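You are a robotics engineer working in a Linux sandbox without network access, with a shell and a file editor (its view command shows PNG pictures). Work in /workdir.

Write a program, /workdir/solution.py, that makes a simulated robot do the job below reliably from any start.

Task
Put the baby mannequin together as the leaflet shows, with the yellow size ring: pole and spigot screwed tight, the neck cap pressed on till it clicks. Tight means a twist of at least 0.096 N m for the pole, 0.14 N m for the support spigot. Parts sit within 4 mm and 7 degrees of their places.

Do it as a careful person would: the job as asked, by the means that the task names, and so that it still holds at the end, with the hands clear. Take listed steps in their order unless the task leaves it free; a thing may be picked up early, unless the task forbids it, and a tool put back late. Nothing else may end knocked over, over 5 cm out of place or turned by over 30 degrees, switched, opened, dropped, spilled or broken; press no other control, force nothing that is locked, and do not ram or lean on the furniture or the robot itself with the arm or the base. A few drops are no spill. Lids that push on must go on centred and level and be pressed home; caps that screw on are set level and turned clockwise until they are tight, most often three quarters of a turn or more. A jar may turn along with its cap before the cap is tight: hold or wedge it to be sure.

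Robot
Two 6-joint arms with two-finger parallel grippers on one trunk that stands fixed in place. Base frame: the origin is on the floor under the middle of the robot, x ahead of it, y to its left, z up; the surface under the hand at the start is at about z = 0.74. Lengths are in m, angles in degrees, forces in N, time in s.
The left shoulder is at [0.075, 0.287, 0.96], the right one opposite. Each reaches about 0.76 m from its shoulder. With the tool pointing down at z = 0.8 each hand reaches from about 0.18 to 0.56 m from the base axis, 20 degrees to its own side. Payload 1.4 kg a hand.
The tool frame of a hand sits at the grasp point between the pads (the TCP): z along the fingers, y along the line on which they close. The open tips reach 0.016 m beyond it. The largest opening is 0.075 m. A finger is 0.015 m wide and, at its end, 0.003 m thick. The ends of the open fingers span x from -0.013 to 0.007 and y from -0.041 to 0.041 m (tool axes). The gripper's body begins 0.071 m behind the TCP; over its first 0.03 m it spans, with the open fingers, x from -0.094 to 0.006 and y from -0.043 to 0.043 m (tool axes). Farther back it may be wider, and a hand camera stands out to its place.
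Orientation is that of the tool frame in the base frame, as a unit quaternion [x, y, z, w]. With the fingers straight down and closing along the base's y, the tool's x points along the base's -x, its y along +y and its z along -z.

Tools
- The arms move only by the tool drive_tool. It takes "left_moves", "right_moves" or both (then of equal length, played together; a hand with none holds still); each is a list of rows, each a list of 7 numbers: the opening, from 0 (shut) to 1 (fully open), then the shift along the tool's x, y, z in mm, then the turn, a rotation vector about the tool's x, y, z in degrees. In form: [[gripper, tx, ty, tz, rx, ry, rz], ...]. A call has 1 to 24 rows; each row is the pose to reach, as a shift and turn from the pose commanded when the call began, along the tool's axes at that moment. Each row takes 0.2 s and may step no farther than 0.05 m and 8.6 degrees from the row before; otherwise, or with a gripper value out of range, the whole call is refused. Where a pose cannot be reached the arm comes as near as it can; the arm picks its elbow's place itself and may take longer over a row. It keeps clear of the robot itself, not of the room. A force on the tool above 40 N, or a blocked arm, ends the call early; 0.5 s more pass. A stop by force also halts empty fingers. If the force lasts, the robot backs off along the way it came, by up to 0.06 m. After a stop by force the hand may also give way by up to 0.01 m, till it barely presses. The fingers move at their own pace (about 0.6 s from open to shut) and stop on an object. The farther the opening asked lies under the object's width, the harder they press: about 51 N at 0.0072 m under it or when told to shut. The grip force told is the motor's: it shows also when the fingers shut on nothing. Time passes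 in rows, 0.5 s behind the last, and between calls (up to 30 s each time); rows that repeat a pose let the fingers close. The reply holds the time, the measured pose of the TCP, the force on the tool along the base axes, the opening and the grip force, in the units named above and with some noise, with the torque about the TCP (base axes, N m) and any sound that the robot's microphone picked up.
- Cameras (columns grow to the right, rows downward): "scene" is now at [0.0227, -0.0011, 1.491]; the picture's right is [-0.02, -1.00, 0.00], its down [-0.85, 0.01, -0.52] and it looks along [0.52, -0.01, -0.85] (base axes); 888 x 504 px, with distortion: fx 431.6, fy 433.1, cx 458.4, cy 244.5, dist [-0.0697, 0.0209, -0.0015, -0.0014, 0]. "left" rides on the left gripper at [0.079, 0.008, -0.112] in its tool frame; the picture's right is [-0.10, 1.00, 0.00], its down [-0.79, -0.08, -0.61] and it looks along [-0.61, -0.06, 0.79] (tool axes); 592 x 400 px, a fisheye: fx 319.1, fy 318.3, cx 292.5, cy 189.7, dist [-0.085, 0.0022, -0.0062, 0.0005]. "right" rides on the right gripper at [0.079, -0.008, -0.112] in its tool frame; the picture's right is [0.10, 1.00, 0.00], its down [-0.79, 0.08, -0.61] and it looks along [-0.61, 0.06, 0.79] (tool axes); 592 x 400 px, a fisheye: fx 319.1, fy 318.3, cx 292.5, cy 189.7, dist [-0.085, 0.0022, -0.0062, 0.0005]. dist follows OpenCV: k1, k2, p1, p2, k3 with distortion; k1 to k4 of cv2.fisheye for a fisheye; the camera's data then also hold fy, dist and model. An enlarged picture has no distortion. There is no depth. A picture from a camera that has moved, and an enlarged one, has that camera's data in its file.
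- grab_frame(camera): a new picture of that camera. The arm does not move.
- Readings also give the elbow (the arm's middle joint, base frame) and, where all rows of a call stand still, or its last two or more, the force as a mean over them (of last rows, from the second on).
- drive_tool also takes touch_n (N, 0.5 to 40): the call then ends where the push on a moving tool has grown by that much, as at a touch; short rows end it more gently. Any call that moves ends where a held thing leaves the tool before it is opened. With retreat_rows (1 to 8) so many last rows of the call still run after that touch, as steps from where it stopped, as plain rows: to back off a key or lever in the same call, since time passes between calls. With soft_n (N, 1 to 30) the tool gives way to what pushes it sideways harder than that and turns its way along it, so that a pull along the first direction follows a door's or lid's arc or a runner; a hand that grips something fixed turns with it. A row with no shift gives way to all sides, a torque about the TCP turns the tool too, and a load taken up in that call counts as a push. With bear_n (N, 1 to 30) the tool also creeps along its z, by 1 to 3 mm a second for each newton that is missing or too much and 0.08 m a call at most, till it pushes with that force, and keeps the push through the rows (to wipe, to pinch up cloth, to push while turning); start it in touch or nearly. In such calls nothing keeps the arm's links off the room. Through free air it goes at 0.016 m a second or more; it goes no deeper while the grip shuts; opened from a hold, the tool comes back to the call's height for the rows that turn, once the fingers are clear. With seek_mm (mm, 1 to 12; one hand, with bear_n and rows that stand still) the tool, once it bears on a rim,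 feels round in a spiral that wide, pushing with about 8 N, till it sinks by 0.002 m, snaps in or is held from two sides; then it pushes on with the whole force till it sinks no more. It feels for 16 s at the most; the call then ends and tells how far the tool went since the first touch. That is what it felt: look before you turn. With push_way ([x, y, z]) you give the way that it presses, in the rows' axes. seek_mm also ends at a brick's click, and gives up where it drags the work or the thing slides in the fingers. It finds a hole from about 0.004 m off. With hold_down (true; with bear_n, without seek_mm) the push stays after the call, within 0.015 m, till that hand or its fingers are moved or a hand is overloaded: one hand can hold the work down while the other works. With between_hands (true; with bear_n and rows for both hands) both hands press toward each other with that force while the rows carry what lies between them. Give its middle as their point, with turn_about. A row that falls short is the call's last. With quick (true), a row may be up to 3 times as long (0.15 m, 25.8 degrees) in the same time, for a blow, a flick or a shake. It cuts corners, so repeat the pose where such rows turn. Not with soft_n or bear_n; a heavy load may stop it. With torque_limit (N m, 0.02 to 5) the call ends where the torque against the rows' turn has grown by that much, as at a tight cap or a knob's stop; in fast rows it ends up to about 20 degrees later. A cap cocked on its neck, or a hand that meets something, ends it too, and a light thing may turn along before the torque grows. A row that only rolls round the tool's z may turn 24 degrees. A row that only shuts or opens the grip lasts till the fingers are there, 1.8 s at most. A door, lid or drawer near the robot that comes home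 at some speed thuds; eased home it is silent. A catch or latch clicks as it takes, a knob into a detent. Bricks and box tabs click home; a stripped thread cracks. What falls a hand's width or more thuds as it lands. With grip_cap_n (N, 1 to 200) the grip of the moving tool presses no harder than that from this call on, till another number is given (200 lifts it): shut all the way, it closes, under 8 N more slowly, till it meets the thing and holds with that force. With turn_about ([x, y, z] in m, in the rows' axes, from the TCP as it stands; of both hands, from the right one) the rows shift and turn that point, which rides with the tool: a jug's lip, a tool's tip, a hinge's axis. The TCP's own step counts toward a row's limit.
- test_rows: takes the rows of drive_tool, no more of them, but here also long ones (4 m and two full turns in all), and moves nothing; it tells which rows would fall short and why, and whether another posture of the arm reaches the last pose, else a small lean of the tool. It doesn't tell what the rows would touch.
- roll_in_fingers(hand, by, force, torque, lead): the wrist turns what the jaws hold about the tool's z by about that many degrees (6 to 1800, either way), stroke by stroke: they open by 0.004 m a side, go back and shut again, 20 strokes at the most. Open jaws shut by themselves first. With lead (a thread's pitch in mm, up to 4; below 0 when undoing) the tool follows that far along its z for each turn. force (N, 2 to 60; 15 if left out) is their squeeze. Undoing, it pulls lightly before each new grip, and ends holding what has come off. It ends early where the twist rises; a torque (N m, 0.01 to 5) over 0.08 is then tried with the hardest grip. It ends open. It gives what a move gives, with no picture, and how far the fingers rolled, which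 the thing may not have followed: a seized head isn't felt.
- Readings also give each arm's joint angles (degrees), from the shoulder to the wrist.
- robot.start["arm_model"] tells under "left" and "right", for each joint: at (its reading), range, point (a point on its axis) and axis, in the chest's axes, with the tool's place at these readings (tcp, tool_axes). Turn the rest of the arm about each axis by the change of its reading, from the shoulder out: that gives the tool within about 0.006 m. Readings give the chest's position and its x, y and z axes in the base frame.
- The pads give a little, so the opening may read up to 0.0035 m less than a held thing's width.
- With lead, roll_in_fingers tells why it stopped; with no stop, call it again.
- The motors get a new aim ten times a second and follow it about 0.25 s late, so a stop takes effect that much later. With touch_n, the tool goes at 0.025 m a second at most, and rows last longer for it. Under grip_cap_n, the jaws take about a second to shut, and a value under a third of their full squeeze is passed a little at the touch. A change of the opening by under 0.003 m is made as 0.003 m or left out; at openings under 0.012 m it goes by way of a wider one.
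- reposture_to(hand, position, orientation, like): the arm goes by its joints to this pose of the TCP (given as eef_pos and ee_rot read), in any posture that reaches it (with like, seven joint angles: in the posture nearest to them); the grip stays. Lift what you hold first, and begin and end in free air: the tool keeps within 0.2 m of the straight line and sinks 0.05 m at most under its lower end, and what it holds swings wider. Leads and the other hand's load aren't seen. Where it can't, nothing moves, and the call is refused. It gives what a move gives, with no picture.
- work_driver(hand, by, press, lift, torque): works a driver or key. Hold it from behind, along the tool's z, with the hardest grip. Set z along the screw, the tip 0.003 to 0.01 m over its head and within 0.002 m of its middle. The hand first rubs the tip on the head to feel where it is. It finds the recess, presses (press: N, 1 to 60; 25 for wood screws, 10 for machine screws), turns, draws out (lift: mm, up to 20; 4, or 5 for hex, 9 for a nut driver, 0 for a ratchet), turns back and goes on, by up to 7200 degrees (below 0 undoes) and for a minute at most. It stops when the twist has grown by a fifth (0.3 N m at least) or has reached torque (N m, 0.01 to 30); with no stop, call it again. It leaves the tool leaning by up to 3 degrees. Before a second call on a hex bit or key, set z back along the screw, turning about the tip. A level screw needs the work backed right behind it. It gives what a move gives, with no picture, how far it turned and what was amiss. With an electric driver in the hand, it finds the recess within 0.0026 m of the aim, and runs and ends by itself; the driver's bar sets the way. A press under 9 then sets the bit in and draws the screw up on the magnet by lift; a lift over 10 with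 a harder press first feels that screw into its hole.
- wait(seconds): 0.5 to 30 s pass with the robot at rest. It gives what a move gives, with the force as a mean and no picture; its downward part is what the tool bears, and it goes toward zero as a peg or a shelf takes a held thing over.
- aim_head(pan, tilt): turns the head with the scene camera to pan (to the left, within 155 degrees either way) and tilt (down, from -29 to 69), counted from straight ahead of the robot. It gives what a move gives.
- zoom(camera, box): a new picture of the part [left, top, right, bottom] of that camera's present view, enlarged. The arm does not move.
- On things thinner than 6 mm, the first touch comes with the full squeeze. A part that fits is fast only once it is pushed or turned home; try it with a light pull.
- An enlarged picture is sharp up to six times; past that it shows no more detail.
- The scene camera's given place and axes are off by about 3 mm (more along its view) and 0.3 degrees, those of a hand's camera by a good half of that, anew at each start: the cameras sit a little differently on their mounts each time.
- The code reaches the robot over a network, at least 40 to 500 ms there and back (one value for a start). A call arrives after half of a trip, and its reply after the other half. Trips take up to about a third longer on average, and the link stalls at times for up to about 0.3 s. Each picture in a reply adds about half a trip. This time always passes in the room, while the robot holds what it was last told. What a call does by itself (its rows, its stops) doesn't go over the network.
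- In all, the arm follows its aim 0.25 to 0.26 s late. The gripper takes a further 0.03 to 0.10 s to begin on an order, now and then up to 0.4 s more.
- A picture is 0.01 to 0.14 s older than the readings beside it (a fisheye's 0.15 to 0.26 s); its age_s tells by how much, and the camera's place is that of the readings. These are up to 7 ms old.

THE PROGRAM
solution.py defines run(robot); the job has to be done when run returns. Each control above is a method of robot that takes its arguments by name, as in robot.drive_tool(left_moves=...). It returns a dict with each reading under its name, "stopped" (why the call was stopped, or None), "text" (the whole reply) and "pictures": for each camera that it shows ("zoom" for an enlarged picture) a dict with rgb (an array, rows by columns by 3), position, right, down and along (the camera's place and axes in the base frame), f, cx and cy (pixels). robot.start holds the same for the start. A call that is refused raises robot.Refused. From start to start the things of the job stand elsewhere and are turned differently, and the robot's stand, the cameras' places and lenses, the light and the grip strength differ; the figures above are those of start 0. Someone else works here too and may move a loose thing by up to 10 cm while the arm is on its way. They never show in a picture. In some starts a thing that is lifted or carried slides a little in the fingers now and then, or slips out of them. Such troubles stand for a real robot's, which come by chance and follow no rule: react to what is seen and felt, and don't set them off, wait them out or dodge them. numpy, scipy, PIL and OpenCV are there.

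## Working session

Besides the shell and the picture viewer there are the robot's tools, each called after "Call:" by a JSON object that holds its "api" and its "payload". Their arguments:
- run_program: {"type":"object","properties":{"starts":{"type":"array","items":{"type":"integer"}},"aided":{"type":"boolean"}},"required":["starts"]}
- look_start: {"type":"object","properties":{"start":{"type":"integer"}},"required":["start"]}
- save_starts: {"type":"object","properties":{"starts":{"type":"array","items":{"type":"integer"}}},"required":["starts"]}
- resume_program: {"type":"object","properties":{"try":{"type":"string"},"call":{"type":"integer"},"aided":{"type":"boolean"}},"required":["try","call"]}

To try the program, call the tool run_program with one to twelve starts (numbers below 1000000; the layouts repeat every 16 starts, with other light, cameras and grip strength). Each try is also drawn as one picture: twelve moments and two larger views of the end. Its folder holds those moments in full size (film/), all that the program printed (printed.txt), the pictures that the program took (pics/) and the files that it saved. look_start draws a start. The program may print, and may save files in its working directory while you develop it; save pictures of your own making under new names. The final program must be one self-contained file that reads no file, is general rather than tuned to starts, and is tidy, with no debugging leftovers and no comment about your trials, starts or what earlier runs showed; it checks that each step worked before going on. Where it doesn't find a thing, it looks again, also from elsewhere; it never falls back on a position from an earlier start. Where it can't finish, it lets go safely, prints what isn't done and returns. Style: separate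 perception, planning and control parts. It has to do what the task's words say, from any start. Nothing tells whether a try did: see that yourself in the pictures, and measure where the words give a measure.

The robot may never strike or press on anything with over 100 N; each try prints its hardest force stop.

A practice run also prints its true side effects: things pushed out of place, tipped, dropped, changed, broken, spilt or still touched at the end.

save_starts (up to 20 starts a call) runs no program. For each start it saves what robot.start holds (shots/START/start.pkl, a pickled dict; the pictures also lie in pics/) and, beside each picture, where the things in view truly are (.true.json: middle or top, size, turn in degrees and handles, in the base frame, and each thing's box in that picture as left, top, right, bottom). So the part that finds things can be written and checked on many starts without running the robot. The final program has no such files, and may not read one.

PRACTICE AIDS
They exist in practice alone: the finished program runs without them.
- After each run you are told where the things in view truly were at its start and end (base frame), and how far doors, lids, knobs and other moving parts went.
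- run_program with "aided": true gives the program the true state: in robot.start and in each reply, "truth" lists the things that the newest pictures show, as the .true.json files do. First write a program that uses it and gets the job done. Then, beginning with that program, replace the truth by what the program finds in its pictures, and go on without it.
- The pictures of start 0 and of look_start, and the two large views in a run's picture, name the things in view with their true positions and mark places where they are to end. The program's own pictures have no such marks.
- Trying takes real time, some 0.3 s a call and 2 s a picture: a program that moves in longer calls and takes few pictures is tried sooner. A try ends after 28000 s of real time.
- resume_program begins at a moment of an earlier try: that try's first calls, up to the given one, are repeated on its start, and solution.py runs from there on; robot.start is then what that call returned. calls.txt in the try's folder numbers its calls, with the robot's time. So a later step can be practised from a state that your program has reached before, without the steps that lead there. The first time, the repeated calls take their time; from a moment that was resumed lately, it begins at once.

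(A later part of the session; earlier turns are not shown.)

```bash
cd /workdir && cat src/50_room.py src/52_grasps.py src/53_joints.py src/60_motion.py
```

```text
# ======================================================================================
# Planning: clearance and paths
# ======================================================================================

def cover_balls(shape, T):
    """Balls that cover a shape's surface, in the frame where it has the pose T."""
    spacing = np.sqrt(shape.areas.sum() / 160)
    points = apply(T, cloud(shape, spacing))
    return np.c_[points, np.full(len(points), 0.3 * spacing)]


class Room:
    """What one arm has to keep clear of: the table, the things, the other arm and the stand."""
    FAR = 0.04
    STAND = np.array([0.16, 0.92])
    LEVERS = np.array([0.5, 0.5, 0.45, 0.25, 0.2, 0.15])

    def __init__(self, hand, table, bodies, other=None):
        self.hand, self.table, self.other = hand, table, other
        self.heights = table.unknown_heights()
        points = [apply(b.world(), cloud(b.shape)) for b in bodies] + [np.zeros((1, 3))]
        self.tree = cKDTree(np.concatenate(points), balanced_tree=False)

    def gaps(self, actual, on_tool):
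        """For each posture, the least gap to the table, and that to anything else."""
        centres, radii = self.hand.balls(actual, on_tool)
        x, y, z = np.moveaxis(centres, -1, 0)
        gaps = np.full(x.shape, self.FAR)
        for chosen in (radii < 0.015, radii >= 0.015):
            reach = self.FAR + radii[chosen].max()
            gaps[..., chosen] = self.tree.query(centres[..., chosen, :], distance_upper_bound=reach)[0]
        gaps = np.minimum(gaps, z - self.heights[self.table.index(centres)])
        stand = np.minimum(np.maximum(x - self.STAND[0], z - self.STAND[1]), np.hypot(x, y) - 0.12)
        stand[..., :len(LINK_BALLS[1])] = np.inf
        gaps = (np.minimum(gaps, stand) - radii).min(-1)
        if self.other is not None:
            big = radii > 0.008
            distance = norm(centres[..., big, None, :] - self.other[:, :3]) - radii[big, None] - self.other[:, 3]
            gaps = np.minimum(gaps, distance.min((-1, -2)))
        return (z - radii).min(-1) - TABLE_Z, np.minimum(gaps, self.FAR)

    def gap(self, actual, on_tool):
        return np.minimum(*self.gaps(actual, on_tool))

    def route(self, goal, opening, wanted=0.02):
        """True postures that lead to the goal and keep the wanted gap; a load stays over the table."""
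        hand, load, random = self.hand, self.hand.load, np.random.default_rng(0)
        start, on_tool = hand.actual(), tool_balls(hand.width if load else opening)
        if load:
            on_tool = np.r_[on_tool, cover_balls(load.shape, load.T)]
        bulky = bool(load) and load.shape.radius > 0.085
        A, B = hand.base() @ hand.linkage.forward(np.array([start, goal]))
        ends = self.gap(np.array([start, goal]), on_tool) - 1.5 * MM

        def passable(a, b, wanted):
            way = np.linspace(a, b, int(self._length(a, b) / 0.012) + 2)
            need = np.minimum(wanted, np.minimum(ends[0] + 0.15 * self._length(way, start),
                                                 ends[1] + 0.15 * self._length(way, goal)))
            if load:
                T = hand.base() @ hand.linkage.forward(np.r_[way, [start, goal]]) @ load.T
                inside, rise = self.table.inside[self.table.index(T[:, :3, 3])], T[:, 2, 2]
                if (inside.min() < min(*inside[-2:], 0.05) - 0.01
                        or bulky and rise.min() < min(*rise[-2:], np.cos(12 * DEG)) - 0.01):
                    return False
            return all((self.gap(way[k::3], on_tool) >= need[k::3]).all() for k in range(min(3, len(way))))

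        if passable(start, goal, wanted):
            return [goal]
        nodes = np.array([start, goal])
        for count, share in ((400, 1.0), (1200, 0.7), (2500, 0.45)):
            nodes = np.r_[nodes, self._stations(A, B, count, not bulky, random, on_tool, share * wanted)]
            lengths = cdist(nodes * self.LEVERS, nodes * self.LEVERS) + 0.04
            checked = set()
            for _ in range(250):
                before = dijkstra(lengths, indices=0, return_predecessors=True)[1]
                if before[1] < 0:
                    break
                path = [1]
                while path[-1]:
                    path.append(before[path[-1]])
                for a, b in zip(path, path[1:]):
                    if (a, b) not in checked and not passable(nodes[a], nodes[b], share * wanted):
                        lengths[a, b] = lengths[b, a] = np.inf
                        break
                    checked.add((a, b))
                else:
                    return list(nodes[path[-2::-1]])
        raise Trouble("found no free way for the arm")

    def _length(self, a, b):
        return norm((a - b) * self.LEVERS)

    def _stations(self, A, B, count, may_tip, random, on_tool, wanted):
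        """Free postures scattered about the way between two poses."""
        t = random.uniform(-0.3, 1.3, count).clip(0, 1)
        near = random.choice([0.25, 0.6, 1.0], count)[:, None]
        R = A[:3, :3] @ Rotation.from_rotvec(t[:, None] * rotvec(A[:3, :3].T @ B[:3, :3])).as_matrix()
        turns = random.normal(0, 0.4, (count, 3)) * near * (may_tip, may_tip, 1)
        p = A[:3, 3] + t[:, None] * (B - A)[:3, 3]
        p += near * random.uniform((-0.2, -0.15, -0.08), (0.08, 0.15, 0.3), (count, 3))
        actual = self.hand.rough(poses(Rotation.from_rotvec(turns).as_matrix() @ R, p))
        actual = actual[self.hand.margin(actual) > 3 * DEG][:count // 4]
        return actual[self.gap(actual, on_tool) > wanted] if len(actual) else actual

# ======================================================================================
# Planning: how the parts can lie and be held
# ======================================================================================

def spins(count):
    return poses(rotations(UP, np.arange(count) * 2 * np.pi / count), np.zeros(3))


class Grasps:
    """Tool poses in a part's frame, each with its width and cost, and the part's symmetry."""
    SPARE = 10 * MM
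    BACKS = np.array([0, 0.015, 0.045])

    def __init__(self, name, symmetry, rows):
        tree = cKDTree(cloud(SHAPES[name]))

        def fits(T, width, _):
            tool = tool_balls(width + self.SPARE)
            centres = apply(T, tool[:, :3] - self.BACKS[:, None, None] * UP)
            return (tree.query(centres, distance_upper_bound=0.04)[0] - tool[:, 3]).min() > MM

        self.T, self.width, self.cost = (np.array(column) for column in zip(*[r for r in rows if fits(*r)]))
        self.opening = np.minimum(self.width + self.SPARE, OPEN)
        self.spins = spins(symmetry)

    def including(self, T, width):
        """The same with one more grasp at the end."""
        more = copy.copy(self)
        more.T, more.width, more.cost = np.r_[self.T, [T]], np.r_[self.width, width], np.r_[self.cost, 0]
        more.opening = np.minimum(more.width + self.SPARE, OPEN)
        return more


def grasp(azimuth, tilt, point, beyond, width, cost, sideways=False, at=np.eye(4)):
    """The fingers lean so about a point of the part, and end so far below it or beside it (mm)."""
    R = leaning(azimuth * DEG, tilt * DEG)
    way = (np.sign(tilt) * heading(azimuth * DEG) if sideways else -UP) @ R
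    depth = ((FINGER[-3:, 1:3] * way[0] + FINGER[-3:, :1] * way[2]).max() + way[0] - beyond) / way[2]
    T = at @ pose(R, np.array(point) * MM) @ shift((MM, 0, -np.clip(depth, 3, 14) * MM))
    return T, width * MM, cost


def round_grasps(width, height, beyond, tilts, azimuths=(0,)):
    return [grasp(azimuth, tilt, (0, 0, height), beyond, width, (tilt / 60) ** 2)
            for azimuth in azimuths for tilt in tilts]


def side_grasps(width, height, sizes, cost=0.0):
    return [grasp(0, tilt, (0, 0, height), beyond, width, ((size - 45) / 60) ** 2 + cost + shallow, True)
            for size in sizes for tilt in (size, -size) for beyond, shallow in ((width / 2 - 2, 0), (4, 1))]


def rod_grasps(width, length, butt):
    """From the top or the side near the top end; else by the butt, or between the two ends."""
    across = [pose(rot(EX * way * np.pi / 2), UP * length / 2 * MM) for way in (1, -1)]
    return (round_grasps(width, 38, 12, (0, 15, 30))
            + side_grasps(width, 36, (45, 52, 60, 70, 80, 90, 100, 110, 120, 135))
            + side_grasps(butt, 12, (45, 60, 90, 120, 135), 1.0)
            + [(T @ shift((MM, 0, -depth * MM)), length * MM, 2.0 + depth / 20) for T in across for depth in (10, 12.5)])


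def tenon_grasps(z):
    return [grasp(azimuth, tilt, (0, 0, z + 13), 9.5, width, (tilt / 70) ** 2)
            for azimuth, width in ((0, 28), (90, 50)) for tilt in range(-60, 61, 5)]


def limb_grasps():
    rows = []
    for z, cost in ((10, 1), (-10, 0), (-40, 0), (-70, 0), (-92, 1)):
        x, a, b = (np.interp(z, LIMB[:, 3], column) for column in LIMB[:, :3].T)
        at = pose(rot(EY * -15 * DEG), (x * MM, 0, z * MM))
        rows += [grasp(roll, tilt, (0, 0, 0), beyond, 2 * np.hypot(a * np.sin(roll * DEG), b * np.cos(roll * DEG)),
                       ((size - 90) / 70) ** 2 + cost + shallow, True, at)
                 for roll in range(0, 360, 15) for size in range(36, 145, 18) for tilt in (size, -size)
                 for beyond, shallow in ((9, 0), (4, 1.5))]
    return rows


GRASPS = {name: Grasps(name, symmetry, rows) for name, symmetry, rows in (
    ("foot", 24, round_grasps(23.6, 19, 7, range(-30, 46, 15))),
    ("cover", 24, round_grasps(54, 7, 5.5, (-45, -30, -15, 0, 15, 30, 38, 45))),
    ("yellow", 24, round_grasps(34, 11, 7.5, (-45, -30, -15, 0, 15, 30, 38, 45))),
    ("pole", 24, rod_grasps(18, 66, 18)),
    ("spigot", 24, rod_grasps(20, 54, 26.8)),
    ("hip", 2, tenon_grasps(110.3)),
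    ("waist", 2, tenon_grasps(70.3)),
    ("chest", 2, round_grasps(29.8, 127, 9, range(-60, 66, 5), range(0, 180, 15))),
    ("arm", 1, limb_grasps()),
    ("neck", 24, round_grasps(54, 22, 11, range(-60, 66, 5))),
    ("cap", 24, round_grasps(24, 21, 8.5, range(-60, 66, 5))))}

# ======================================================================================
# Planning: how the parts go together
# ======================================================================================

class Joint:
    """A part goes straight down onto its host: heights in mm, in the host's frame.

    mouth is where the two first meet, lip the height of that spot on the part, seat the height
    of the part's origin when it is home, and bite how deep it must be to count as entered.
    """

    def __init__(self, host, mouth, seat, bite, within, lip=0.0, ways=0, force=4.0, aside=0.0, hook=(0, 0)):
        self.host, self.ways, self.force = host, ways, force
        self.tilt, self.offset = hook[0] * DEG, hook[1] * MM
        self.bite, self.within = bite * MM, within * MM
        self.lip = np.array([0, 0, lip]) * MM
        self.seat = shift(np.array([aside, 0, seat]) * MM)
        self.travel = (mouth - seat - lip) * MM
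        self.rise = self.travel + (lip + 20) * MM


JOINTS = {
    "cover": Joint("foot", 22, 10, 4, 0.5, hook=(9, 1.8)),
    "pole": Joint("foot", 33, 27, 3, 0.4, force=2.5, hook=(9, 0.8)),
    "yellow": Joint("pole", 55, 0, 4, 0.5, force=1.5, hook=(10, 1.8)),
    "spigot": Joint("pole", 66, 60, 3, 0.4, force=2.5, hook=(9, 0.8)),
    "hip": Joint("spigot", 54, -20, 7, 0.8, lip=40),
    "waist": Joint("hip", 134.3, 110.3, 7, 0.8, ways=2),
    "chest": Joint("waist", 94.3, 70.3, 7, 0.8, ways=2),
    "arm": Joint("chest", 85, 54, 7, 0.3, ways=2, aside=76.3, force=2, hook=(-7, 2.0)),
    "neck": Joint("chest", 137, 115.3, 6.5, 0.7),
    "cap": Joint("neck", 43, 34, 2.5, 0.4),
}
ORDER = tuple(JOINTS)
# For the screwed parts: the twist that counts as tight (N m), and the height at which they are turned.
THREADS = {"pole": (0.096, 42 * MM), "spigot": (0.14, 13 * MM)}
PITCH, TURNS = 1.25 * MM, 4


def seats(name, host):
    """The poses in which a part is home on its host; the hip is to face the robot."""
    T = host.world() @ (spins(2) if name == "arm" else spins(1)) @ JOINTS[name].seat
    return poses(rot(UP * np.pi / 2), T[:, :3, 3]) if name == "hip" else T

# ======================================================================================
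# Control: moving the arms
# ======================================================================================

class Drive:
    """Moves one arm, making up for the friction and the softness of its joints."""
    STIFFNESS = np.array([80, 80, 80, 10, 10, 10.0])
    PLAY = np.array([0.35, 1.4, 1.0, 1.35, 1.0, 1.05]) * DEG
    TAP = np.array([0.75, 1.8, 1.55, 1.7, 1.25, 1.2]) * DEG

    def __init__(self, cell, hand):
        self.cell, self.hand = cell, hand
        self.aim, self.drift, self.grip = hand.q.copy(), np.zeros(6), 1.0
        self.taps, self.play = np.array([self.TAP, self.TAP]), self.PLAY.copy()

    def rows(self, rows, **options):
        hand = self.hand
        reply = self.cell.call("drive_tool", **{hand.name + "_moves": rows}, **options)
        heard(reply)
        if reply["stopped"]:
            self.aim = hand.q.copy()
        if hand.load and hand.width < 4 * MM:
            lost = hand.load
            self.cell.forget(lost)
            raise Trouble(f"the {lost.name} has slipped out of the fingers")
        if reply["stopped"]:
            raise Stopped(f"the {hand.name} arm was stopped: {reply['stopped']}")
        return reply

    def sag(self, q):
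        return self.drift - self.hand.load_torque(q) / self.STIFFNESS

    def command(self, postures, **options):
        """Sends the motors through these postures, one a row."""
        postures = np.clip(postures, self.hand.linkage.low, self.hand.linkage.high)
        marks = [self.aim]
        for q in postures:
            step = twist(inv(self.hand.told(marks[-1])) @ self.hand.told(q))
            count = int(max(norm(step[:3]) / 0.046, norm(step[3:]) / (8 * DEG))) + 1
            marks += list(np.linspace(marks[-1], q, count + 1)[1:])
        for i in range(1, len(marks), 24):
            back = inv(self.hand.told(self.aim))
            steps = [twist(back @ self.hand.told(q)) for q in marks[i:i + 24]]
            reply = self.rows([[self.grip, *(s[:3] / MM).tolist(), *(s[3:] / DEG).tolist()] for s in steps],
                              **options)
            self.aim = marks[i:i + 24][-1]
        return reply

    def led(self, marks):
        """The aims that take the joints through these postures, each led by its friction."""
        lead, leads = np.zeros(6), []
        for step in np.diff(marks, axis=0):
            lead = np.clip(lead + step / (0.15 * DEG), -1, 1)
            leads.append(lead * self.play)
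        return np.array([q + self.sag(q) for q in marks[1:]]) + leads, leads[-1]

    def follow(self, postures, pace=0.03, free=True, **options):
        """Moves through read postures by so much a row."""
        marks = [self.hand.q]
        for q in postures:
            step = twist(inv(self.hand.told(marks[-1])) @ self.hand.told(q))
            size = max(norm(step[:3]), 0.22 * norm(step[3:]), 0.15 * np.abs(q - marks[-1]).max())
            marks += list(np.linspace(marks[-1], q, int(size / pace) + 2)[1:])
        aims, lead = self.led(np.array(marks))
        reply = self.command([*aims, aims[-1], aims[-1], aims[-1] - lead], **options)
        if "out of reach" in reply["text"]:
            self.sync()
        elif free:
            miss = np.clip(marks[-1] - self.hand.q, -0.8 * DEG, 0.8 * DEG)
            self.play = np.clip(self.play + 0.3 * miss * lead / self.play, 0.5 * self.PLAY, 1.7 * self.PLAY)

    def straight(self, T, pace, start=None):
        start = self.hand.tool.T if start is None else start
        step = twist(inv(start) @ T)
        count = int(max(norm(step[:3]), 0.22 * norm(step[3:])) / pace) + 1
        return [self.hand.solve(blend(start, T, t)) for t in np.arange(1, count + 1) / count]

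    def line(self, T, pace=0.01, **options):
        """Moves the tool straight to a true pose."""
        self.follow(self.straight(T, pace), 1.5 * pace, **options)

    def reach(self, T, point=(0, 0, 0), within=2.5 * MM, pace=0.01, **options):
        """Moves straight to a true pose, and once more where this point ends too far off."""
        for _ in range(2):
            self.line(T, pace, **options)
            if norm(apply(T, point) - apply(self.hand.tool.T, point)) < within:
                break

    def retreat(self, move, free=True):
        """Moves the tool straight by so much, or as far that way as it can go."""
        for share in (1, 0.7, 0.4):
            T = shift(move * share) @ self.hand.tool.T
            if self.hand.margin(self.hand.rough(T)) > 0:
                return self.line(T, free=free)

    def tap(self, wanted):
        """Moves the joints by small angles with one short pulse, and learns how hard that takes."""
        before, joints = self.hand.q, np.arange(6)
        way = np.sign(wanted) * (np.abs(wanted) > 0.03 * DEG)
        side = (way > 0).astype(int)
        size = self.taps[side, joints] + np.minimum(np.abs(wanted), 0.8 * DEG) / 0.6
        rest = before + self.sag(before)
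        self.command([rest + way * size, rest + wanted.clip(-0.3 * DEG, 0.3 * DEG) * np.abs(way)])
        went = (self.hand.q - before) * way
        seen = np.where(went > 0.07 * DEG, size - went / 0.6, np.maximum(size, self.taps[side, joints] + 0.15 * DEG))
        self.taps[side, joints] += np.abs(way) * 0.75 * (seen - self.taps[side, joints])
        self.taps = self.taps.clip(0.4 * self.TAP, 1.7 * self.TAP)

    def trim(self, T, point=(0, 0, 0), within=1.0 * MM, tries=8):
        """Taps the joints till this point of the tool is near its place in the true pose."""
        for _ in range(tries):
            miss = apply(T, point) - apply(self.hand.tool.T, point)
            askew = rotvec(T[:3, :3] @ self.hand.tool.T[:3, :3].T)
            if norm(miss) < within and norm(askew) < 1.2 * DEG:
                return True
            A = self.hand.jacobian(point) / np.repeat([0.3 * MM, 0.5 * DEG], 3)[:, None]
            b = np.r_[miss / (0.3 * MM), askew / (0.5 * DEG)]
            self.tap(np.linalg.solve(A.T @ A + np.diag((np.array([1, 0.6, 0.6, 2, 2, 2]) * DEG / 4) ** -2), A.T @ b))
        return False

    def landing(self, point, mouth):
        """Lowered by the shoulder alone: the turn to the mouth's level, the miss there, its slopes."""
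        J = self.hand.jacobian(point)[:3]
        gap = mouth - apply(self.hand.tool.T, point)
        slant = J[:2, 1] / J[2, 1]
        return gap[2] / J[2, 1], gap[:2] - slant * gap[2], J[:2] - np.outer(slant, J[2])

    def steer(self, point, mouth, within=0.25 * MM, tries=10):
        """Taps the finer joints till the shoulder's arc would take the point to the mouth."""
        ease = np.array([0.2, 0, 0.05, 1, 1, 0.5])
        for _ in range(tries):
            _, miss, A = self.landing(point, mouth)
            if norm(miss) < within or norm(miss) > 10 * MM:
                return norm(miss) < within
            self.tap(ease * (A.T @ np.linalg.solve((A * ease) @ A.T, miss)))
        return False

    def force_aim(self, point, force):
        """What to add to the motors' aim so that this point of the tool pushes with a force."""
        return self.hand.jacobian(point)[:3].T @ force / self.STIFFNESS

    def lower(self, point, mouth, depth, force=4.0):
        """Lowers the point by the shoulder alone, till it is so deep in the mouth or bears on it."""
        q, level = self.hand.q, mouth[2] - depth
        extra = self.force_aim(point, -force * UP)
        rest = q + self.sag(q) + np.clip(extra / 2, -0.55 * self.play, 0.55 * self.play)
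        rest[1] = (q + self.sag(q))[1] + self.play[1]
        travel, done = self.landing(point, mouth)[0], -0.5 * DEG
        for share in (0.3, 0.65, 1.0):
            goal = travel + share * max(extra[1], 1.2 * DEG)
            steps = np.linspace(done, goal, int(abs(goal - done) / (0.2 * DEG)) + 2)[1:]
            self.command([rest + np.eye(6)[1] * s for s in [*steps, goal]])
            done = goal
            if apply(self.hand.tool.T, point)[2] < level:
                return True
        return False

    def push(self, point, force, path=(), sway=np.zeros(3), pace=1.2 * MM):
        """Pushes with a force while heading through true poses, swaying by a force meanwhile."""
        q, start, marks = self.hand.q, self.hand.tool.T, []
        extra = self.force_aim(point, force)
        for T in path:
            marks += self.straight(T, pace, start)
            start = T
        if marks:
            aims = self.led(np.array([q, *marks]))[0]
        else:
            aims = np.tile(q + self.sag(q) + np.eye(6)[1] * np.sign(extra[1]) * self.play[1],
                           (int(norm(force) / 2) + 2, 1))
        rows = np.arange(1, len(aims) + 1)[:, None]
        aims = aims + extra * np.minimum(2 * rows / norm(force), 1) + self.force_aim(point, sway) * np.sin(rows * np.pi / 3)
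        rest = aims[-1] - self.force_aim(point, sway) * np.sin(len(aims) * np.pi / 3)
        return self.command([*aims, rest])

    def sync(self):
        """Makes the motors' aim known again, in free air."""
        T = self.hand.told(self.hand.q)
        self.aim = self.hand.q.copy()
        return self.cell.call("reposture_to", hand=self.hand.name, position=T[:3, 3].tolist(),
                              orientation=Rotation.from_matrix(T[:3, :3]).as_quat().tolist(),
                              like=np.insert(self.aim / DEG, 2, 0).tolist())

    def relax(self):
        return self.command([self.hand.q + self.sag(self.hand.q)] * 2)

    def set_grip(self, opening, **options):
        self.grip = float(np.clip(opening / OPEN, 0, 1))
        self.rows([[self.grip, 0, 0, 0, 0, 0, 0]], **options)
```

```bash
cd /workdir && cat src/55_plans.py
```

```text
# ======================================================================================
# Planning: which hand takes a part, how, and by which stops and hand-overs
# ======================================================================================

class Site:
    """A place of a part, and what it costs each hand to hold the part there by each grasp."""

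    def __init__(self, rooms, grasps, T, rise=0.04, extra=0.0):
        self.rooms, self.grasps, self.T, self.rise = rooms, grasps, T, rise
        lies = len(grasps.spins) > 2 and abs(T[2, 2]) < 0.9
        self.spins = turn(UP * np.arctan2(T[2, 1], T[2, 0]) * lies) @ grasps.spins
        self.tools = T @ self.spins @ grasps.T[:, None]
        self.costs = np.full((2, *self.tools.shape[:2]), np.inf)
        self.checked = np.zeros(self.costs.shape[:2], bool)
        up = self.tools[..., 2, :]
        fingers = up[..., :3] @ FINGER_BALLS[:, :3].T - FINGER_BALLS[:, 3] - up[..., 1:2] * FINGER_BALLS[:, 1]
        fingers -= np.abs(up[..., 1:2]) * (grasps.opening[:, None, None] / 2 + FINGER_BALLS[:, 1])
        palm = up[..., :3] @ PALM_BALLS[:, :3].T - PALM_BALLS[:, 3]
        clear = np.minimum(fingers.min(-1), palm.min(-1) - 3 * MM) + up[..., 3] > TABLE_Z + 0.5 * MM
        for costs, room in zip(self.costs, rooms):
            margin = room.hand.margin(room.hand.rough(self.stations(self.tools[clear]))).min(-1)
            costs[clear] = np.where(margin > 2 * DEG, 4 * np.exp(-margin / (6 * DEG)), np.inf)
        self.costs += (grasps.cost / 2 + extra)[:, None]

    def stations(self, tools):
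        """The poses that a hand passes here: at the grasp, backed off, and raised."""
        backed = [tools @ shift(UP * -back) for back in Grasps.BACKS]
        return np.stack(backed + [shift(UP * self.rise) @ tools], -3)

    def check(self, h, g):
        """Adds the cost of coming near other things."""
        usable, room = np.isfinite(self.costs[h, g]), self.rooms[h]
        actual = room.hand.rough(self.stations(self.tools[g, usable]))
        gaps = room.gaps(actual, tool_balls(self.grasps.opening[g]))[1].min(-1)
        self.costs[h, g, usable] += np.where(gaps > 1.5 * MM, 4 * np.exp(-gaps.clip(0) / (4 * MM)), np.inf)
        self.checked[h, g] = True

    def least(self):
        """The cost of the best way to hold the part here."""
        while True:
            h, g, _ = np.unravel_index(self.costs.argmin(), self.costs.shape)
            if self.checked[h, g] or np.isinf(self.costs.min()):
                return self.costs.min()
            self.check(h, g)

    def shun(self, h, T, cost):
        """Makes the tool poses near this one dearer."""
        near = norm(self.tools[..., :3, 3] - T[:3, 3]) < 0.02
        self.costs[h] += np.where(near & ((self.tools[..., :3, :3] * T[:3, :3]).sum((-1, -2)) > 2.9), cost, 0)

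    def only(self, h):
        """The part is in this hand already, by the last of the grasps."""
        self.costs[:], self.checked[:] = np.inf, True
        self.costs[h, -1, 0], self.spins = 0, [np.eye(4)]

    def spin(self, h, g):
        return self.spins[self.costs[h, g].argmin()]


class Hold:
    """A hand and its grasp: the tool's pose in the part's frame."""

    def __init__(self, hand, T, width):
        self.hand, self.T, self.width = hand, T, width


class Plan:
    """The holds by which a part gets to the goal: one of the poses asked for, or else a stop on the table."""

    def __init__(self, cost=np.inf, holds=(), goal=None, final=False):
        self.cost, self.holds, self.goal, self.final = cost, holds, goal, final


class Nudge:
    """The best pose from which shut fingers, their tips at a given point, shove a part by so much."""
    WAY = np.linspace(0, 1, 6)
    ANGLES = np.mgrid[-60:61:15, 10:71:7.5, -110:111:22].reshape(3, -1) * DEG
    TIP = UP * 0.015

    def __init__(self, room, body, move, tip):
        self.hand, self.worth = hand, _ = room.hand, -np.inf
        self.inside = norm((tip - body.middle())[:2]) < MM
        self.move = move + unit(move) * 6 * MM
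        tools = poses(leaning(*self.ANGLES[:2]) @ rotations(UP, self.ANGLES[2]), tip) @ shift(-self.TIP)
        stations = [tools @ shift(UP * -Grasps.BACKS[-1])] + [shift(self.move * t) @ tools for t in self.WAY]
        actual = hand.rough(np.stack(stations, 1))
        margin = hand.margin(actual).min(1)
        usable = np.flatnonzero(margin > 2 * DEG)
        if not self.inside:
            own = Room(hand, room.table, [body]).gaps(actual[usable, :2], tool_balls(0))[1]
            usable = usable[(own.min(1) > 3 * MM) & (own[:, 1] < 9 * MM)]
        low, gaps = (a.min(1) for a in room.gaps(actual[usable], tool_balls(0)))
        worth = np.minimum(gaps / (6 * MM), margin[usable] / (5 * DEG)).clip(0, 3) - 2 * self.ANGLES[1, usable]
        worth[np.minimum(gaps, low + MM) < 3 * MM] = -np.inf
        if len(usable):
            self.worth, self.tool = worth.max() + self.inside, tools[usable[worth.argmax()]]

    @staticmethod
    def tips(body, move):
        """Where the tips may begin: in a ring's hole, or behind the part."""
        points, way, middle = apply(body.world(), cloud(body.shape)), unit(move), body.middle()
        if body.name in RINGS:
            return [np.r_[middle[:2], points[:, 2].max() - 4 * MM]]
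        behind = ((middle - points) @ way)[np.abs((points - middle) @ np.cross(UP, way)) < 8 * MM].max()
        return [middle - way * (behind + more * MM) - UP * 3 * MM for more in (9, 16, 26)]


def tools_gap(A, B, opening):
    """The gap between two tools at these poses, the second also on its way there."""
    tool = tool_balls(opening)
    first, second = apply(A, tool[:, :3]), apply(B, tool[:, :3] - Grasps.BACKS[:, None, None] * UP)
    return (norm(first[:, None, None] - second) - tool[:, 3, None, None] - tool[:, 3]).min()


class Planner:
    STOP_COST, HARD = 3.5, 5.0

    def __init__(self, cell):
        self.cell = cell
        self.tried = []
        random = np.random.default_rng(0)
        self.in_air = poses(Rotation.random(12000, random).as_matrix(),
                            random.uniform((0.33, -0.4, 0.86), (0.55, 0.4, 1.15), (12000, 3)))

    def room(self, hand, without=(), extra=(), alone=False):
        """The obstacles for a hand; alone leaves out the other arm."""
        other = self.cell.other(hand)
        bodies = [b for b in self.cell.things if hand.tool not in b.chain() and b not in without] + list(extra)
        centres, radii = other.balls(other.actual(), tool_balls(other.width))
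        return Room(hand, self.cell.table, bodies, None if alone else np.c_[centres, radii])

    def rooms(self, without=(), extra=()):
        return [self.room(hand, without, extra, True) for hand in self.cell.hands]

    def site(self, rooms, grasps, T, *more):
        site = Site(rooms, grasps, T, *more)
        for hand, tool in self.tried:
            site.shun(self.cell.hands.index(hand), tool, 1.5)
        return site

    def free_places(self, body, count=6, away=None):
        """Poses in which a part can rest on the table, near both hands and with room round it."""
        table, foot = self.cell.table, self.cell.named("foot")[0]
        spare = table.spare([b for b in self.cell.things if b is not body and not self.cell.holder_of(b)])
        spots = np.mgrid[0.34:0.64:0.01, -0.5:0.5:0.01, 0:1].reshape(3, -1).T
        plain = body.name not in LYING + tuple(SYMMETRY)
        rests = (spins(1 if plain else 12)[:, None] @ np.array(RESTS[body.name][::2])).reshape(-1, 4, 4)
        rims = [apply(T, cloud(body.shape, body.shape.radius / 3)) for T in rests]
        room = np.array([spare[table.index(spots[:, None] + rim)].min(1) for rim in rims])
        worth = room.max(0).clip(0, 0.06) + room.mean(0).clip(0, 0.06) - 0.25 * norm(spots - (0.43, 0, 0))
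        worth[(room.max(0) < 0.012) | (table.inside[table.index(spots)] < 0.05)] = -np.inf
        worth -= 0.03 * (norm((spots - foot.middle())[:, :2]) < 0.13 + body.shape.radius)
        if away is not None:
            worth[norm((spots - away)[:, :2]) < 0.12 + body.shape.radius] = -np.inf
        places = []
        for _ in range(count):
            i = worth.argmax()
            if np.isfinite(worth[i]):
                places += list(shift(spots[i] + MM * UP) @ rests[room[:, i] > max(0.01, 0.5 * room[:, i].max())])
                worth[norm(spots - spots[i]) < 0.09] = -np.inf
        return places

    def landing_place(self, hand):
        """A pose on the table where a hand can leave its load: at rest, or else as it hangs."""
        body, table, room = hand.load, self.cell.table, self.room(hand)
        plan = self.plan(body, self.free_places(body), stops=False)
        if len(plan.holds) == 1:
            return plan.goal
        spots = np.mgrid[0.33:0.64:0.01, -0.55:0.55:0.01, 0:1].reshape(3, -1).T
        spare = table.spare([b for b in self.cell.things if b is not body])[table.index(spots)]
        lowest = min(body.lowest(), (apply(hand.tool.T, tool_balls(OPEN)[:, :3])[:, 2] - tool_balls(OPEN)[:, 3]).min())
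        moves = poses(np.eye(3), spots - body.middle() * (1, 1, 0) + UP * (TABLE_Z - lowest))
        actual = hand.rough(moves @ hand.tool.T)
        usable = np.flatnonzero(hand.margin(actual) > 3 * DEG)
        if not len(usable):
            raise Trouble(f"found no place for the {body.name}")
        worth = np.minimum(spare[usable] - body.shape.radius, room.gaps(actual[usable], tool_balls(OPEN))[1])
        return moves[usable[worth.argmax()]] @ body.world()

    def foot_place(self, foot):
        """A pose of the foot where the hands can work much better on it than now, if there is one."""
        table, here = self.cell.table, foot.world()[:3, 3]
        spots = here + np.mgrid[-0.2:0.1:0.005, -0.2:0.2:0.005, 0:1].reshape(3, -1).T
        spare = table.spare([b for b in self.cell.things if b is not foot])[table.index(spots)] - foot.shape.radius
        near, far = np.sort([norm((spots - hand.base()[:3, 3])[:, :2]) for hand in self.cell.hands], 0)
        worth = spare.clip(0, 0.03) - 2 * (near - 0.43).clip(0) - 0.4 * (far - 0.45).clip(0) - 0.04 * norm(spots - here)
        best = np.where(spare > 0.007, worth, -np.inf).argmax()
        if spare[best] > 0.007 and worth[best] > worth[norm(spots - here).argmin()] + 0.02:
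            return shift(spots[best] - here + MM * UP) @ foot.world()
        return None

    def plan(self, body, goals, rise=0.04, stops=True):
        """The cheapest way to bring a part to one of the goal poses, as far as its first stop."""
        rooms, grasps, hand = self.rooms([body]), GRASPS[body.name], self.cell.holder_of(body)
        if hand:
            grasps = grasps.including(inv(body.T), hand.width + 2 * MM)
        source = self.site(rooms, grasps, body.world())
        if hand:
            source.only(self.cell.hands.index(hand))
        if np.isinf(source.least()) or not len(goals):
            return Plan()
        limb = body.name == "arm"
        unsteady = grasps.cost / 2 + np.abs(grasps.T[:, 2, 3] + 0.01) / 0.025 * limb
        ends = [self.site(rooms, grasps, T, rise, unsteady * stops) for T in goals]
        plan = self.chain(source, [], ends, limb and stops)
        if stops and plan.cost > self.STOP_COST + (7 if limb else 1.5):
            places = self.free_places(body, 2 if limb else 6)
            plan = self.chain(source, [self.site(rooms, grasps, T) for T in places], ends, limb)
        return plan

    def chain(self, source, stops, ends, may_pass):
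        """Searches a graph of sites and holds; clearance is checked only where the best chain passes."""
        sites, grasps, hands = [source, *stops, *ends], source.grasps, self.cell.hands
        reached = np.array([np.isfinite(site.costs).any(-1) for site in sites])
        h, g = np.nonzero(reached[0] | reached[-len(ends):].any(0))
        n, held = len(sites), grasps.T[g]
        graph = np.full((n + len(g), n + len(g)), np.inf)
        if may_pass:
            facing = held[:, :3, 2] @ held[:, :3, 2].T
            fit = (cdist(held[:, :3, 3], held[:, :3, 3]) > 0.045) & (facing < 0.1) & (h[:, None] != h)
            graph[n:, n:] = np.where(fit, self.STOP_COST + facing + grasps.cost[g, None] + grasps.cost[g], np.inf)

        def enter(s):
            costs = sites[s].costs[h, g].min(-1) + 1e-3
            graph[n:, s] = costs + self.STOP_COST * (s <= len(stops))
            graph[s, n:] = costs if s <= len(stops) else np.inf

        def sound(s, node):
            way = h[node - n], g[node - n]
            if sites[s].checked[way]:
                return True
            sites[s].check(*way)
            enter(s)
            return False

        def passable(a, b):
            first, second = (Hold(hands[h[k - n]], held[k - n], 0) for k in (a, b))
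            if tools_gap(first.T, second.T, OPEN) > 0.012 and self.meeting(first, second, source.rooms) is not None:
                return True
            alike = [(np.abs(held - hold.T).max((1, 2)) < 0.05) & (h == h[k - n]) for hold, k in ((first, a), (second, b))]
            graph[n:, n:][np.ix_(*alike)] += 0.5
            graph[a, b] = np.inf
            return False

        for s in range(n):
            enter(s)
        for _ in range(1500):
            totals, before = dijkstra(graph, indices=0, return_predecessors=True)
            path = [n - len(ends) + totals[n - len(ends):n].argmin()]
            if not np.isfinite(totals[path[0]]):
                break
            while path[0]:
                path.insert(0, before[path[0]])
            steps = list(zip(path, path[1:]))
            if (all([sound(*sorted(step)) for step in steps if min(step) < n])
                    and all(passable(*step) for step in steps if min(step) >= n)):
                ways = [(h[k - n], g[k - n]) for k in itertools.takewhile(lambda k: k >= n, path[1:])]
                site, spin = sites[path[len(ways) + 1]], source.spin(*ways[0])
                holds = [Hold(hands[i], spin @ grasps.T[k], grasps.width[k]) for i, k in ways]
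                return Plan(totals[path[-1]], holds, site.T @ site.spin(*ways[-1]) @ inv(spin), site in ends)
        return Plan()

    def meeting(self, first, second, rooms):
        """A pose of a part in free air where it can pass from one hold to the other, if there is one."""
        tools = [(hold.hand, hold.T @ shift(UP * -back)) for back in (0, 0.06) for hold in (first, second)]
        places, margins = self.in_air, np.full(len(self.in_air), np.inf)
        for hand, T in tools:
            margins = np.minimum(margins, hand.margin(hand.rough(places @ T)))
            places, margins = places[margins > 5 * DEG], margins[margins > 5 * DEG]
        if not len(places):
            return None
        postures = [(hand, hand.rough(places @ T)) for hand, T in tools]
        gaps = np.min([rooms[self.cell.hands.index(hand)].gap(q, PALM_BALLS) for hand, q in postures], 0)
        (a, r), (b, s) = (hand.balls(q, PALM_BALLS) for hand, q in postures[:2])
        gaps = np.minimum(gaps, (norm(a[:, :, None] - b[:, None]) - r[:, None] - s).min((1, 2)))
        body = np.min([room.tree.query(places[:, :3, 3])[0] for room in rooms], 0) - 0.11
        worth = np.min([gaps / 0.04, body / 0.02, margins / (20 * DEG)], 0)
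        best = (worth - (places[:, 2, 3] - TABLE_Z)).argmax()
        return places[best] if worth[best] > 0.35 else None

    def effort(self, body, rooms, T=None):
        """What it costs to take a part where it lies, or in another pose."""
        return self.site(rooms, GRASPS[body.name], body.world() if T is None else T).least()

    def later_rooms(self, body):
        """The obstacles as they will be when it is this part's turn."""
        ghosts, hosts = [], {b.name: b for b in self.cell.things if b.parent or b.name == "foot"}
        earlier = [name for name in ORDER[:ORDER.index(body.name)] if name not in hosts and name != "arm"]
        for name in earlier:
            hosts[name] = Body(name, SHAPES[name], seats(name, hosts[JOINTS[name].host])[0])
            ghosts.append(hosts[name])
        return self.rooms([body] + [b for b in self.cell.things if b.name in earlier], ghosts)

    def hindrance(self, body):
        """A loose part that has to be moved before this one can be taken, if there is one."""
        near = [b for b in self.cell.things if b.name in JOINTS and b.parent is None and b is not body
                and norm(b.middle() - body.middle()) < 0.2 + b.shape.radius]
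        near.sort(key=lambda b: norm(b.middle() - body.middle()))
        eye = body.middle() + 3 * UP
        owners = first_hit(eye, unit(apply(body.world(), sample_of(body.shape)[0]) - eye), [body] + near)[2]
        covered = np.bincount(owners[owners > 0] - 1, minlength=len(near)) / len(owners)
        if covered.max(initial=0) > 0.12:
            return near[covered.argmax()]
        now = self.effort(body, self.rooms([body]))
        tests = [lambda group: self.effort(body, self.rooms([body, *group])) < now - 2] * bool(now > self.HARD)
        if np.isinf(now) and not (tests[0](near) or self.nudge(body)):
            tests.append(lambda group: self.nudge(body, group))
        for helps in tests:
            if near and helps(near):
                groups = [[b] for b in near] + list(itertools.combinations(near, 2)) + [near]
                return next(group[0] for group in groups if helps(group))
        return None

    def nudge(self, body, without=()):
        """For a part that no hand can take: how shut fingers can shove it to where one can."""
        table, rooms, T = self.cell.table, self.rooms([body, *without]), body.world()
        spare = table.spare([b for b in self.cell.things if b not in (body, *without)])
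        points = apply(T, sample_of(body.shape)[0])
        points = points[spare[table.index(points)] > 6 * MM]
        moves = [heading(a * DEG) * length for a in range(60, 301, 15) for length in (0.04, 0.07, 0.1)]
        moves = [m for m in moves if spare[table.index(points + m * Nudge.WAY[:, None, None])].min(initial=1) > 0]
        costs = np.array([self.effort(body, rooms, shift(m) @ T) + 15 * norm(m) for m in moves])
        for i in np.argsort(costs)[:np.isfinite(costs).sum()]:
            best = max((Nudge(room, body, moves[i], tip) for room in rooms for tip in Nudge.tips(body, moves[i])),
                       key=lambda nudge: nudge.worth)
            if np.isfinite(best.worth):
                return best
        return None

    def next_part(self, name):
        """The part of this name that goes on next, and the poses in which it is home."""
        cell, joint = self.cell, JOINTS[name]
        done = cell.mounted(name)
        bodies = [b for b in cell.named(name) if b not in done]
        goals = [T for T in seats(name, cell.mounted(joint.host)[0])
                 if all(norm((T - b.world())[:3, 3]) > 0.02 for b in done)]
        if not bodies:
            raise Trouble(f"the {name} is not to be seen")
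        if len(goals) == 1 and len(bodies) == 1:
            return bodies[0], goals
        costs = np.array([[min(self.plan(b, [T], joint.rise).cost, 40) for T in goals] for b in bodies])
        others = costs[::-1, ::-1] if costs.shape == (2, 2) else 0
        note("  pairings", costs.tolist())
        i, k = np.unravel_index((1.1 * costs + others).argmin(), costs.shape)
        return bodies[i], [goals[k]]

    def vantage(self, spots, views):
        """The hand and posture from which a hand's camera sees these spots best, and from a new side."""
        random, offers = np.random.default_rng(len(views)), []
        spots, eyes = random.permutation(spots)[:150], np.array([view.eye() for view in views])
        before = unit(spots[:, None] - eyes)
        shown = np.stack([view.shows(view.project(spots)) & self.in_sight(view.eye(), spots) for view in views], 1)
        for room in [self.room(hand) for hand in self.cell.hands]:
            azimuth, tilt, roll, *place = random.uniform((-1.5, -0.9, -2, 0.3, -0.7, 0.88),
                                                         (1.5, 0.9, 2, 0.75, 0.7, 1.15), (8000, 6)).T
            tools = poses(leaning(azimuth, tilt) @ rotations(UP, roll), np.transpose(place))
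            tools = tools[room.hand.margin(room.hand.rough(tools)) > 6 * DEG]
            cameras, actual = tools @ room.hand.mount, room.hand.rough(tools)
            rays = spots - cameras[:, None, :3, 3]
            local = unit(rays) @ cameras[:, :3, :3]
            ahead = (local[..., 2] > 0.75) & (local[..., 1] > -0.45) & (local[..., 1] < 0.05)
            novelty = 1 - (np.einsum("csk,svk->csv", unit(rays), before) * shown).max(-1).clip(0.8, 1)
            worth = ahead * (novelty + 0.01) / np.maximum(norm(rays), 0.25) ** 2
            best = np.argsort(-worth.sum(1))[:150]
            for i in best[room.gap(actual[best], tool_balls(OPEN)) > 0.035][:60:2]:
                offers.append((worth[i] @ self.in_sight(cameras[i, :3, 3], spots), room.hand, actual[i]))
        if not offers:
            raise Trouble("found no place to look from")
        return max(offers, key=lambda offer: offer[0])[1:]

    def in_sight(self, eye, spots):
        return first_hit(eye, unit(spots - eye), self.cell.things)[0] > norm(spots - eye)

    def opening(self, hold, body):
        """The opening that leaves the fingers the most room on both of their sides."""
        room, tool = self.room(hold.hand, [body], alone=True), body.world() @ hold.T
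        actual = hold.hand.rough(np.array([tool @ shift(UP * -back) for back in Grasps.BACKS]))
        actual = np.where(np.isfinite(actual), actual, hold.hand.actual())

        def worth(opening):
            table, things = room.gaps(actual, tool_balls(opening))
            return min(table.min() + 5 * MM, things.min(), (opening - hold.width) / 2) + opening / 100

        return max(np.minimum(hold.width + np.array([10, 14, 18, 24]) * MM, OPEN), key=worth)

    def strokes(self, body, point):
        """The hand and the first and last azimuth of the widest turn about an upright axis."""
        best = (0, None, 0, 0)
        for room in self.rooms(body.chain()):
            hand, radial = room.hand, point - room.hand.base()[:3, 3]
            azimuths = np.arctan2(radial[1], radial[0]) + np.arange(-120, 121, 5) * DEG
            actual = hand.rough(poses(leaning(azimuths, 0 * azimuths), point + UP * [[[0]], [[0.025]]]))
            margin = hand.margin(actual).min(0)
            usable = margin > 4 * DEG
            usable[usable] = room.gaps(actual[0, usable], tool_balls(0.042))[1] > 8 * MM
            for a, b in np.flatnonzero(np.diff(np.r_[0, usable, 0])).reshape(-1, 2):
                worth = (b - a) + np.median(margin[a:b]) / DEG / 4
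                best = max(best, (worth, hand, azimuths[b - 1], azimuths[a]), key=lambda offer: offer[0])
        if best[2] - best[3] < 40 * DEG:
            raise Trouble(f"no hand can turn the {body.name}")
        return best[1:]
```

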